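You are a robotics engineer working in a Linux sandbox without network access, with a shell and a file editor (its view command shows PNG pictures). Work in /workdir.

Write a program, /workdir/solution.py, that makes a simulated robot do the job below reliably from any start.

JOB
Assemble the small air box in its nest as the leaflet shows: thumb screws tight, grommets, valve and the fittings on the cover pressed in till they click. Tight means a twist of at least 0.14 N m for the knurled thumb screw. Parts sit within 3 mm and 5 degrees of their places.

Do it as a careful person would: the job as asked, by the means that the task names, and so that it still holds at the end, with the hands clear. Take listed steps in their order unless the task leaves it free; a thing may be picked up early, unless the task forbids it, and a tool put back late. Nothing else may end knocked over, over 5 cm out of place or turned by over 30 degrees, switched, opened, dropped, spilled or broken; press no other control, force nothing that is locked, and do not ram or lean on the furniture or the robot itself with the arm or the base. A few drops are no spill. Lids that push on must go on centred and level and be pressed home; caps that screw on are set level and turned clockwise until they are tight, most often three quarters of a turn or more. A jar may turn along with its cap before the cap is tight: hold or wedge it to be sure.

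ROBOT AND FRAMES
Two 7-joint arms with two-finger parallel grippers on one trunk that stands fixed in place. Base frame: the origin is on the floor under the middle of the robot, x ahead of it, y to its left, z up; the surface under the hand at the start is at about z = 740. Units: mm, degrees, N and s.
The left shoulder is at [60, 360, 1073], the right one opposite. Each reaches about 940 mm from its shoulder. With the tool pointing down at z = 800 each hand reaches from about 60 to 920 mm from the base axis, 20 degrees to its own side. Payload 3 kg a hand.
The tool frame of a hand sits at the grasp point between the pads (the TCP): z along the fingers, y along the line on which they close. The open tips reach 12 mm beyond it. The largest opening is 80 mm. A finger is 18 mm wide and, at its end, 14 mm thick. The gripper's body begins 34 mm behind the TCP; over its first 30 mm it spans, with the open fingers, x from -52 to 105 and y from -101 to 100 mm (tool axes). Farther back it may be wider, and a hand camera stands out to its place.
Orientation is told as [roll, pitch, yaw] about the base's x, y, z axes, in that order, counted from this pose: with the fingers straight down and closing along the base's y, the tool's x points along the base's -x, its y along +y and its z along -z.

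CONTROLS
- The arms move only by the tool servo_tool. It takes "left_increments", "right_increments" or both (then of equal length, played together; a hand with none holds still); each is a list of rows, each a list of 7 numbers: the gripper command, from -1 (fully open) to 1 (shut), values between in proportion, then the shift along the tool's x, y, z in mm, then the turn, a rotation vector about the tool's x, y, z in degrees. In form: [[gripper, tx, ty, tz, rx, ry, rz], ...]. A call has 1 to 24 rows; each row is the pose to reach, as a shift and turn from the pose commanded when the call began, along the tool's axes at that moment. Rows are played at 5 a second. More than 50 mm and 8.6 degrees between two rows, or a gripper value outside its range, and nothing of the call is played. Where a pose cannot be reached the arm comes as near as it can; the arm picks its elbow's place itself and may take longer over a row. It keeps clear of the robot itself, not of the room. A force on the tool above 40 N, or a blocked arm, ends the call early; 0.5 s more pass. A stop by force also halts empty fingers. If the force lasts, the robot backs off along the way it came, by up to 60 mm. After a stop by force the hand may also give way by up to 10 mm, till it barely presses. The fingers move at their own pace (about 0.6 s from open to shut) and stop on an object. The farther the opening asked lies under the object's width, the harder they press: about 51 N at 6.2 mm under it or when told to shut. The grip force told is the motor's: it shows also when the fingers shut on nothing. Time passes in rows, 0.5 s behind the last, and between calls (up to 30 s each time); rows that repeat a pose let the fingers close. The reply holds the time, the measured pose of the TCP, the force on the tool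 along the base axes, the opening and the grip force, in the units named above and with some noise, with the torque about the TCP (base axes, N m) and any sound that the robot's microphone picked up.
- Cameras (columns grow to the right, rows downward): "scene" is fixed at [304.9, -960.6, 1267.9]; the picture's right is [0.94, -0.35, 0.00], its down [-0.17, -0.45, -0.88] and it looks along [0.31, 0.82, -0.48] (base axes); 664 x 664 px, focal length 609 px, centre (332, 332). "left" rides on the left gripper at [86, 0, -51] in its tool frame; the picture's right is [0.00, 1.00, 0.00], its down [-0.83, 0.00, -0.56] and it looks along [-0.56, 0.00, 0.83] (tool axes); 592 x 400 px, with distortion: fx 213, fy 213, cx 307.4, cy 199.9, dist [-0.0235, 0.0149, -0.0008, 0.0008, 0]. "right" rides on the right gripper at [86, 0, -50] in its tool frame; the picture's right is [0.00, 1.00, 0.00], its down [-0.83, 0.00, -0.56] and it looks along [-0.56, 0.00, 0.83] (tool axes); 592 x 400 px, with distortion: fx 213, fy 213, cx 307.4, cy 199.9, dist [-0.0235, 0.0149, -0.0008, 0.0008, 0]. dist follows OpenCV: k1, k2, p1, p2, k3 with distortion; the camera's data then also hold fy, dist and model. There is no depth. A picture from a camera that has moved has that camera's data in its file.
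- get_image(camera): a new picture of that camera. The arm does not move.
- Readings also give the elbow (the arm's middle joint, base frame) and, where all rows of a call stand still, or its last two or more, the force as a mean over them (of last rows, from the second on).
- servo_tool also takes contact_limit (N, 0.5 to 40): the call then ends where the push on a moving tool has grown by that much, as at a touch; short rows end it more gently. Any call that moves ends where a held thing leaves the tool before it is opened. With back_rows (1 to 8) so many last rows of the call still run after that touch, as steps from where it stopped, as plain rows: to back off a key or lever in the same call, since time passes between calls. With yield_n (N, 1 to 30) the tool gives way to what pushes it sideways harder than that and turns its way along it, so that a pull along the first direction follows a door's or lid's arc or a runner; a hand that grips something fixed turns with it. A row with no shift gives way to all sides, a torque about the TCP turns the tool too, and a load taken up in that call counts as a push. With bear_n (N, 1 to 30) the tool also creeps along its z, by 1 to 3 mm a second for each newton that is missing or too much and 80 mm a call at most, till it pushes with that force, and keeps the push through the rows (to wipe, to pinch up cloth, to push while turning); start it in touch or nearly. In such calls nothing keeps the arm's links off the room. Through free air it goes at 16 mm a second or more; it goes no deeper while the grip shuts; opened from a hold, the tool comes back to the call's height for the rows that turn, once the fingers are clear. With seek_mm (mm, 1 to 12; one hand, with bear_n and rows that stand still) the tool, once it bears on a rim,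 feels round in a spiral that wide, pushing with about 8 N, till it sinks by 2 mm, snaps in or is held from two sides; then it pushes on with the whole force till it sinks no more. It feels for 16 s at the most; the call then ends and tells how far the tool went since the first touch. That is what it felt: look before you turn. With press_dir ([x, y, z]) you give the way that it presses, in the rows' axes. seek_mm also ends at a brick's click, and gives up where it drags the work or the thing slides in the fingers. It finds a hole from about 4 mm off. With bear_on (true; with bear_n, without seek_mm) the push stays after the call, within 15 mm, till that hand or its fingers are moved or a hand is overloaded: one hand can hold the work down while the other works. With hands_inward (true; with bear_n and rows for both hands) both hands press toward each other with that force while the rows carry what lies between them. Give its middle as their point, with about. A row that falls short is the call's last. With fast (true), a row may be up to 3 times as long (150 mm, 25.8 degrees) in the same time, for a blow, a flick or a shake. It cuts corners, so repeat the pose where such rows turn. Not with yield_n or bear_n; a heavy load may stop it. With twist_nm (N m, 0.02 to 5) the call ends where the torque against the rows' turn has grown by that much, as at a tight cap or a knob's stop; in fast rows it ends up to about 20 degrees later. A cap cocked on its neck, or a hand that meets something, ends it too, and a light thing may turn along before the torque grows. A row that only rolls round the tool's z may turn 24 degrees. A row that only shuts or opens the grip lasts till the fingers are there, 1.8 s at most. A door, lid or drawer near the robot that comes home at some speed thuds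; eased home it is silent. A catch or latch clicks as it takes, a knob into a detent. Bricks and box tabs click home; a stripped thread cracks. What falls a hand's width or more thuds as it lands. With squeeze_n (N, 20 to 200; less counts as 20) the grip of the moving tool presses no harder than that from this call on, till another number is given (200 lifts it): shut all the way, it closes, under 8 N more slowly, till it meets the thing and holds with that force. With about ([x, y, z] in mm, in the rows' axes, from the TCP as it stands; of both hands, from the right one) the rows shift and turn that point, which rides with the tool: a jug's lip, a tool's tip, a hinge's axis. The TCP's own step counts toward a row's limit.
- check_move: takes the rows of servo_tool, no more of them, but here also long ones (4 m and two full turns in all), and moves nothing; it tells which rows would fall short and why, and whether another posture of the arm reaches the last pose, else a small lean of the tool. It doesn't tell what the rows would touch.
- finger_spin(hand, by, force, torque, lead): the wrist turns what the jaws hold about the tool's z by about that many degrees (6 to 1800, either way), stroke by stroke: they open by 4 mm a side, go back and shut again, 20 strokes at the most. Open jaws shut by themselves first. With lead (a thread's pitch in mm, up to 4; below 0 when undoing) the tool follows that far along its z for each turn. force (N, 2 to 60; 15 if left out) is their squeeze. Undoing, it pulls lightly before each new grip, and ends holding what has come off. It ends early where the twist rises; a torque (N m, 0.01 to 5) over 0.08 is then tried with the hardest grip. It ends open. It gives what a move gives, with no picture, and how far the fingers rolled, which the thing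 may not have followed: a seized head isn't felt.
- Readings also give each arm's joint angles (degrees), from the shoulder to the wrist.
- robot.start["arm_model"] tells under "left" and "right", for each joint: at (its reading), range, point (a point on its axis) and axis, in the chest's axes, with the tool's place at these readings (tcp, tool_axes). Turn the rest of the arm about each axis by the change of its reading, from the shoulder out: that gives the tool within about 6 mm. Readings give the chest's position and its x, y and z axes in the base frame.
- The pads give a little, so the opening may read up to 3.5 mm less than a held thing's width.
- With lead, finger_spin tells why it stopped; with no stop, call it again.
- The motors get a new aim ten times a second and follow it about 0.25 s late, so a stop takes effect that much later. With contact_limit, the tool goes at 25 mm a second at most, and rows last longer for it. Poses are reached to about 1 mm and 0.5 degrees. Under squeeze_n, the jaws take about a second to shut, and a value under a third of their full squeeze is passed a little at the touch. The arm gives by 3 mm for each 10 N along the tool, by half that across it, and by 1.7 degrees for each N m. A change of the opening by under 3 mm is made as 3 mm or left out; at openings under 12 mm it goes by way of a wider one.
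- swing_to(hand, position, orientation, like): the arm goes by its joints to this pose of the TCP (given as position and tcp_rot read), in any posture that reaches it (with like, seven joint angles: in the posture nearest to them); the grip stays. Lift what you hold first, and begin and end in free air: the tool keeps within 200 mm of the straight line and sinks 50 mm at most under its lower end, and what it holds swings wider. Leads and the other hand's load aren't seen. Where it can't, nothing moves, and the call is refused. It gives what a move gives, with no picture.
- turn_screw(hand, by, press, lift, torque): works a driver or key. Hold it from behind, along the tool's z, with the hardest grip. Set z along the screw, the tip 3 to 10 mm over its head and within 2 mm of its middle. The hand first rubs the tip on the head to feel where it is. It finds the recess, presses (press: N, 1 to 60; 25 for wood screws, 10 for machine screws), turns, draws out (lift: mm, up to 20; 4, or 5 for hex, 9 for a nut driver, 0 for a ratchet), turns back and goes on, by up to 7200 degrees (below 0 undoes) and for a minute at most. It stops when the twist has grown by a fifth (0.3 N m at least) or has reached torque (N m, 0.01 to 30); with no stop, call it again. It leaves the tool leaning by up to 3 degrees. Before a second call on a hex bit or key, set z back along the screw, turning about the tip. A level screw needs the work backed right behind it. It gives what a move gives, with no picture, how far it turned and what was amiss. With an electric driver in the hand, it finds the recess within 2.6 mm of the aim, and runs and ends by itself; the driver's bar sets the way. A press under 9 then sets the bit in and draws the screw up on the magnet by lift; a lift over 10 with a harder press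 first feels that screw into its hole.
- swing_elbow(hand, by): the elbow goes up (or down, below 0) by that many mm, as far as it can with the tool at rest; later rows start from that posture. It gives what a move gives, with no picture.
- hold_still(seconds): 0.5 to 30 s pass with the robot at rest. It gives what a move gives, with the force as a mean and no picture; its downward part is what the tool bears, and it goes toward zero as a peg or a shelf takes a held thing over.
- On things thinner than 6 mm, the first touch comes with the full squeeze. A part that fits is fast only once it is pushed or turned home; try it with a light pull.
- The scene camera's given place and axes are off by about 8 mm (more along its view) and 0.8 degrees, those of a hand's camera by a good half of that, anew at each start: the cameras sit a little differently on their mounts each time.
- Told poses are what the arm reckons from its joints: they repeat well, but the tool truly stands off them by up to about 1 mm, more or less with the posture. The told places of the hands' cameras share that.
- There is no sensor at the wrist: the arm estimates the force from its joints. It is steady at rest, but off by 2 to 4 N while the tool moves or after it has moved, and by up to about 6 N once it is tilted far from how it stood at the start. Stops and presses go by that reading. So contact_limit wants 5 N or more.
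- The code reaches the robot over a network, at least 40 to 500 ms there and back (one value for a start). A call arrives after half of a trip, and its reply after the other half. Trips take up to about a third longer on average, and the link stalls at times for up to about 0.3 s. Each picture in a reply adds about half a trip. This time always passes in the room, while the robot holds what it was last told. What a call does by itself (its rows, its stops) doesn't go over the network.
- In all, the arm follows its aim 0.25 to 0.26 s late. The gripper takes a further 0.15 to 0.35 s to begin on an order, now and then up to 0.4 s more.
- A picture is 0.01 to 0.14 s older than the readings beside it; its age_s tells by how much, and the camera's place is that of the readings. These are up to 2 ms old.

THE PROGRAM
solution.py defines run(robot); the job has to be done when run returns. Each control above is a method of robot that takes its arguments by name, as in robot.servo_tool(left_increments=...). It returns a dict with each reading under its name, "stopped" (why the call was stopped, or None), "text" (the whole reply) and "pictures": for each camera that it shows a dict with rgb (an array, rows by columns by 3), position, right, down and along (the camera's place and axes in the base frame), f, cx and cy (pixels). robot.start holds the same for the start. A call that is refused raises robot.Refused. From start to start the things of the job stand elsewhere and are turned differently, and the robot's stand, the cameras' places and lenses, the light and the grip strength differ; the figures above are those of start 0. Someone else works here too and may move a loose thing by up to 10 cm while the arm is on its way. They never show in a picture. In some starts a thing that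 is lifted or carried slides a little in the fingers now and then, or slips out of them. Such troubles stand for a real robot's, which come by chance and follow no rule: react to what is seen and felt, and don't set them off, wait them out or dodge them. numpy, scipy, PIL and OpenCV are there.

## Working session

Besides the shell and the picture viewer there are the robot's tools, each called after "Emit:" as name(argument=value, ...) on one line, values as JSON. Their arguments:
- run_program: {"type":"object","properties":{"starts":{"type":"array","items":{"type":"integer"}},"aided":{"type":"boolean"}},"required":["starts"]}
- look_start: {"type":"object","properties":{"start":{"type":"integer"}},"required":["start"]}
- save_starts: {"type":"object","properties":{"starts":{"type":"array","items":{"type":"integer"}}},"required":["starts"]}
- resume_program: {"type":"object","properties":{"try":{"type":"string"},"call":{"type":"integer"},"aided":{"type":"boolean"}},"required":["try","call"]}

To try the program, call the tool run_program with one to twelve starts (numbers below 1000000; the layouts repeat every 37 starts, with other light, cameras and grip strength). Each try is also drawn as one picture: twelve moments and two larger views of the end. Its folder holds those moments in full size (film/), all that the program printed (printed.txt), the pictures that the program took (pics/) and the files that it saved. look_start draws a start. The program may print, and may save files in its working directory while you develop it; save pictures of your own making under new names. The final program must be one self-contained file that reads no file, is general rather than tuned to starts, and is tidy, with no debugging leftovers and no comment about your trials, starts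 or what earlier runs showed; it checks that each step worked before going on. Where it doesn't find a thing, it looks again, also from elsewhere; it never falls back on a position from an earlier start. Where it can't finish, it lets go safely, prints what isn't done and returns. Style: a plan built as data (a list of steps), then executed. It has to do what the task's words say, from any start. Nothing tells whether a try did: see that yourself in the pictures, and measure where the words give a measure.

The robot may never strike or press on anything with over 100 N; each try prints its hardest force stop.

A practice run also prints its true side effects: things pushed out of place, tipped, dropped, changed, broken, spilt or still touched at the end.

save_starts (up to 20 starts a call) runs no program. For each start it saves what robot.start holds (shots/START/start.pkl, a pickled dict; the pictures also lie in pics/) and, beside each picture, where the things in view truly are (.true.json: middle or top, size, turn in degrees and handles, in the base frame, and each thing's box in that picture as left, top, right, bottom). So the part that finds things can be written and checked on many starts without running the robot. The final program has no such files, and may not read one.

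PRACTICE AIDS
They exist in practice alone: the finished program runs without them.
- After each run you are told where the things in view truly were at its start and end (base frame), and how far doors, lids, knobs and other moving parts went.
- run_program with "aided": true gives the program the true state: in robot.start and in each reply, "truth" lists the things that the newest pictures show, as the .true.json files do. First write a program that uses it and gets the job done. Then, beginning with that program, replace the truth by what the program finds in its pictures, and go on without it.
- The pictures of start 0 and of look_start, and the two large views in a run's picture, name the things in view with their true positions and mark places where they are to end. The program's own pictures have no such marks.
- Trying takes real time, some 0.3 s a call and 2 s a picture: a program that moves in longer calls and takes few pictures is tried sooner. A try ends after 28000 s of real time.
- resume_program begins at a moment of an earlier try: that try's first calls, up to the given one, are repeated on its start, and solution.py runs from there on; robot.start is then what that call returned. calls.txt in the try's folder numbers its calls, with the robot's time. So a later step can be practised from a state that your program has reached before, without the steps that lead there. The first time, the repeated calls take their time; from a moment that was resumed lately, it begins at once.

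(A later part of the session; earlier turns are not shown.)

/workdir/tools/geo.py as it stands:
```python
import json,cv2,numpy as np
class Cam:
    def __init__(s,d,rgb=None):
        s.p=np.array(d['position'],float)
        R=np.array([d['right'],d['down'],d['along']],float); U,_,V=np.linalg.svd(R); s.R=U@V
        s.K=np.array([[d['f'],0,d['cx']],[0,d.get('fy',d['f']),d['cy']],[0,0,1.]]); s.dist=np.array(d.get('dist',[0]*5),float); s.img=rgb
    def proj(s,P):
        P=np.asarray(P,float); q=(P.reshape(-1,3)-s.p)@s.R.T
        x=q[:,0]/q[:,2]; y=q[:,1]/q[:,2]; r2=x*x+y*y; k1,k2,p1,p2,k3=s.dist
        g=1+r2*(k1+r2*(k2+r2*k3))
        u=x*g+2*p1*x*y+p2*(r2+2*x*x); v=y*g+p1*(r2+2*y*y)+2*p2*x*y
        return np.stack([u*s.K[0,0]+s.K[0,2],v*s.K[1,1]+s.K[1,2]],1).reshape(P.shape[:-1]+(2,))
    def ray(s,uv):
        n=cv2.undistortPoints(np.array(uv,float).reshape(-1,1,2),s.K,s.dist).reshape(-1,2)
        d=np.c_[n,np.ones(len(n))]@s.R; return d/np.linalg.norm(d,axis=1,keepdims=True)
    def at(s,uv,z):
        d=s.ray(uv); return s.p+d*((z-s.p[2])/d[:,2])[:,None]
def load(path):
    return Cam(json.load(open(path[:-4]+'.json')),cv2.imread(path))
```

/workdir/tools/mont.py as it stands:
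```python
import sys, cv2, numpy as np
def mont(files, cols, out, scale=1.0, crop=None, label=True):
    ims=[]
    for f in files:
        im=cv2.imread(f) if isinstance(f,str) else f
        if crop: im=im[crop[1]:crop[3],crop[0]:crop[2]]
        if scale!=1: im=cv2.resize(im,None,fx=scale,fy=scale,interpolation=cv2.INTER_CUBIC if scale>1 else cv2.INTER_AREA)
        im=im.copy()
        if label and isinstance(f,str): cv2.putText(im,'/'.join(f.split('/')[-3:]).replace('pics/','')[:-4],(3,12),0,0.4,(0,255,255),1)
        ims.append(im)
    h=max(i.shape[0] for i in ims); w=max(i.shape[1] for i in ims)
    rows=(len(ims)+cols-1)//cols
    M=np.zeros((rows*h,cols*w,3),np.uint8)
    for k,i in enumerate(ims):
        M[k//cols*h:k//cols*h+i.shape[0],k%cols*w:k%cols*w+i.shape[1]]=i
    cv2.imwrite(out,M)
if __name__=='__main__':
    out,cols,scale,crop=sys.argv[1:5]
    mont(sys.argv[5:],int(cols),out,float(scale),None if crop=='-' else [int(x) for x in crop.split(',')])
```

```bash
cd /workdir; cat > tools/crops.py <<'E'
import sys,pickle; sys.path.insert(0,'tools')
from geo import *
from mont import mont
from scipy.spatial.transform import Rotation as Rot
def cam(v,x=None):
    c=Cam(v,v['rgb'][...,::-1].copy())
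    if x is not None: c.p=c.p+x[:3]@c.R; c.R=Rot.from_rotvec(np.radians(x[3:6])).as_matrix()@c.R
    return c
def facing(c,P,half,n=240):
    d=np.array(P,float)-c.p; d/=np.linalg.norm(d); r=np.cross(d,[0,0,1.]); r/=np.linalg.norm(r); dn=np.cross(d,r)
    g=np.linspace(-half,half,n); X=P+g[None,:,None]*r+g[:,None,None]*dn
    uv=c.proj(X).astype('f4'); return cv2.remap(c.img,uv[...,0],uv[...,1],cv2.INTER_CUBIC)
def ortho(c,o,yaw,hx,hy,s=4,grid=10,gain=1):
    a=np.radians(yaw); ex=np.array([np.cos(a),np.sin(a),0]); ey=np.array([-np.sin(a),np.cos(a),0])
    X=o+np.arange(-hx,hx,1/s)[None,:,None]*ex-np.arange(-hy,hy,1/s)[:,None,None]*ey
    uv=c.proj(X).astype('f4'); im=cv2.remap(c.img,uv[...,0],uv[...,1],cv2.INTER_CUBIC)
    im=(255*(im/255.)**(1/gain)).astype('u1')
    for x in range(-hx//grid*grid+grid,hx,grid):
        for y in range(-hy//grid*grid+grid,hy,grid):
            cv2.circle(im,(int((x+hx)*s),int((hy-y)*s)),2 if x%50==0 and y%50==0 else 1,(0,0,255) if x==0 or y==0 else (0,255,0),-1)
    return im
E
python3 - <<'E'
import sys; sys.path.insert(0,'tools')
from crops import *
V=pickle.load(open('runs/008_start0/views.pkl','rb'))
x=np.array([1.3,-1,0,0,0.43,-0.1])
def best(P,side,k=7):
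    l=[]
    for i,v in enumerate(V):
        if v['side']!=side: continue
        c=cam(v,x if side=='right' else None); u=c.proj(np.array(P,float)); z=(P-c.p)@c.R[2]
        if z>20 and 30<u[0]<560 and 20<u[1]<335 and not(u[1]>245 and abs(u[0]-307)>55): l.append((np.linalg.norm(P-c.p),i,c))
    return [c for _,i,c in sorted(l,key=lambda t:t[0])[:k]]
ims=[]
for P,s,h in (([748,-321,764],'right',20),([786,-248,765],'right',28),([809,-306,766],'right',30),([755,-398,768],'right',40),([890,-402,750],'right',30),([818,-208,759],'right',20),([625,108,749],'left',18),([592,156,748],'left',28)):
    cs=best(np.array(P),s); ims+=[facing(c,np.array(P,float),h) for c in cs]+[np.zeros((240,240,3),'u1')]*(7-len(cs))
mont(ims,7,'v/a.png')
E
```

```text
(no output)
```

View /workdir/v/a.png

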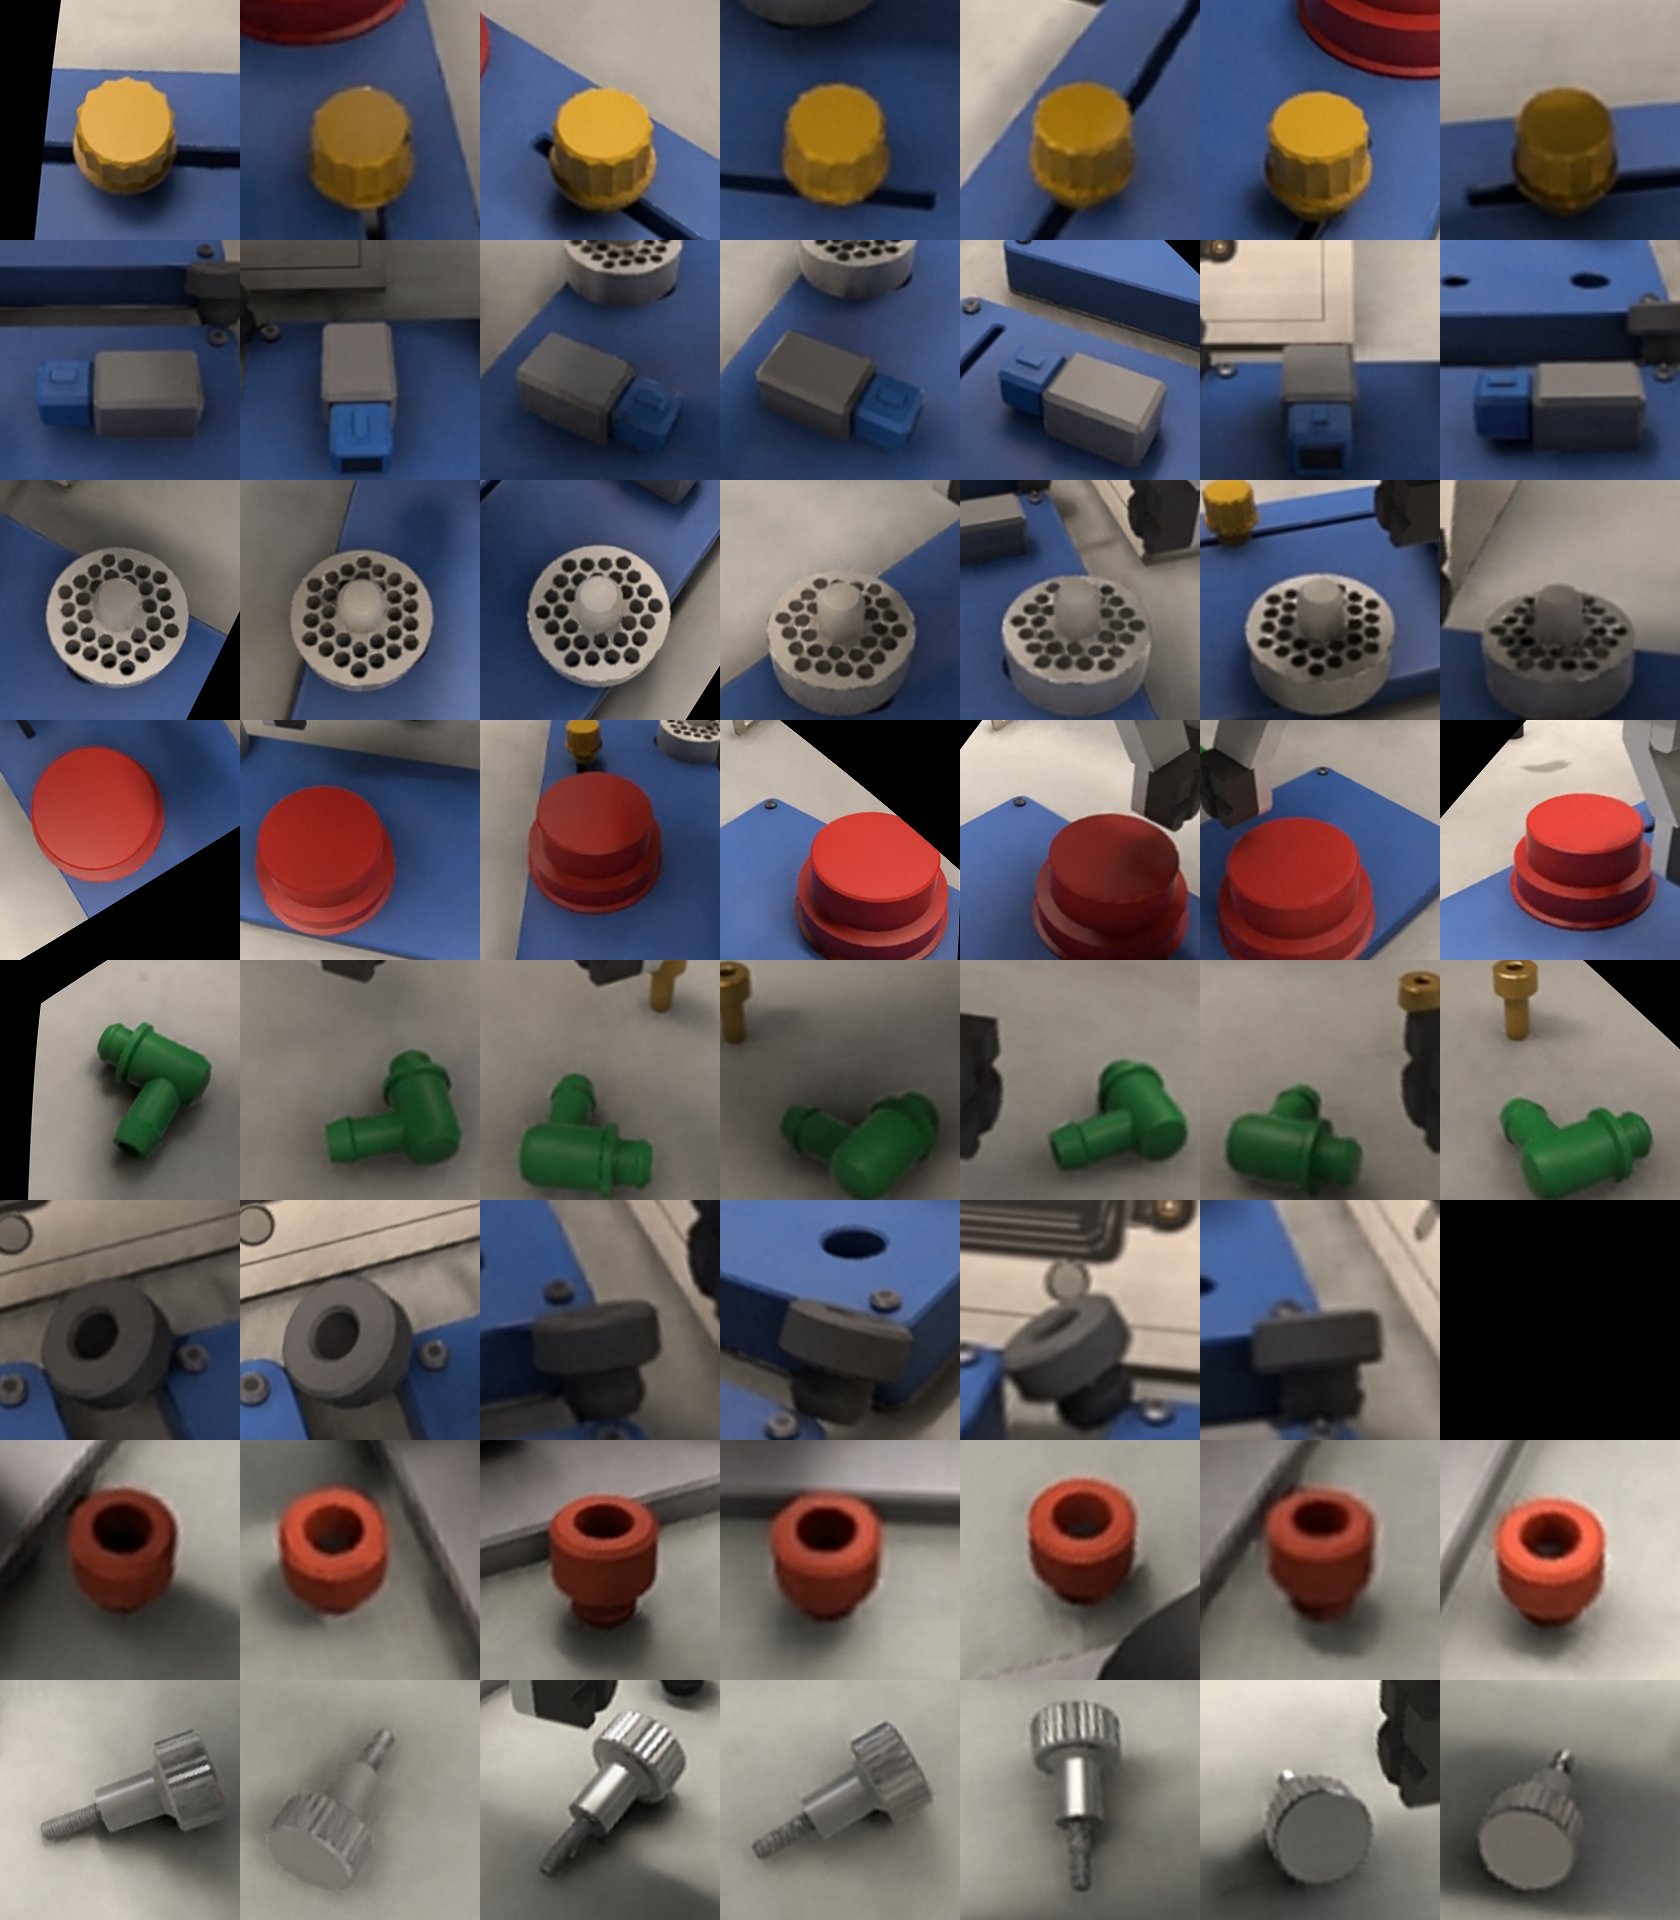

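```bash
cd /workdir; python3 - <<'E'
import sys; sys.path.insert(0,'tools')
from crops import *
V=pickle.load(open('runs/008_start0/views.pkl','rb')); W=pickle.load(open('runs/006_start0/views.pkl','rb'))
x=np.array([1.3,-1,0,0,0.43,-0.1])
B=[v for v in W if v['tag']=='box']
ims=[ortho(cam(B[0],x),np.array([620,-70,800.]),-90,140,90,3,gain=1.5),
ortho(cam(V[38],x),np.array([539,-384,767.]),116,140,90,3,gain=1.7),
ortho(cam(V[67]),np.array([715,354,749.]),-97,140,90,3),
ortho(cam(V[59]),np.array([417,272,764.]),-96,140,90,3),
ortho(cam(V[32],x),np.array([625,-568,751.]),16,140,90,3),
ortho(cam(V[73]),np.array([770,-50,760.]),-90,140,90,3),
]
mont(ims,2,'v/a.png')
mont([cam(V[i]).img[:350,90:520] for i in (30,33,34,37,39,41,60,68,45)],3,'v/b.png',1.4)
E
```

```text
(no output)
```

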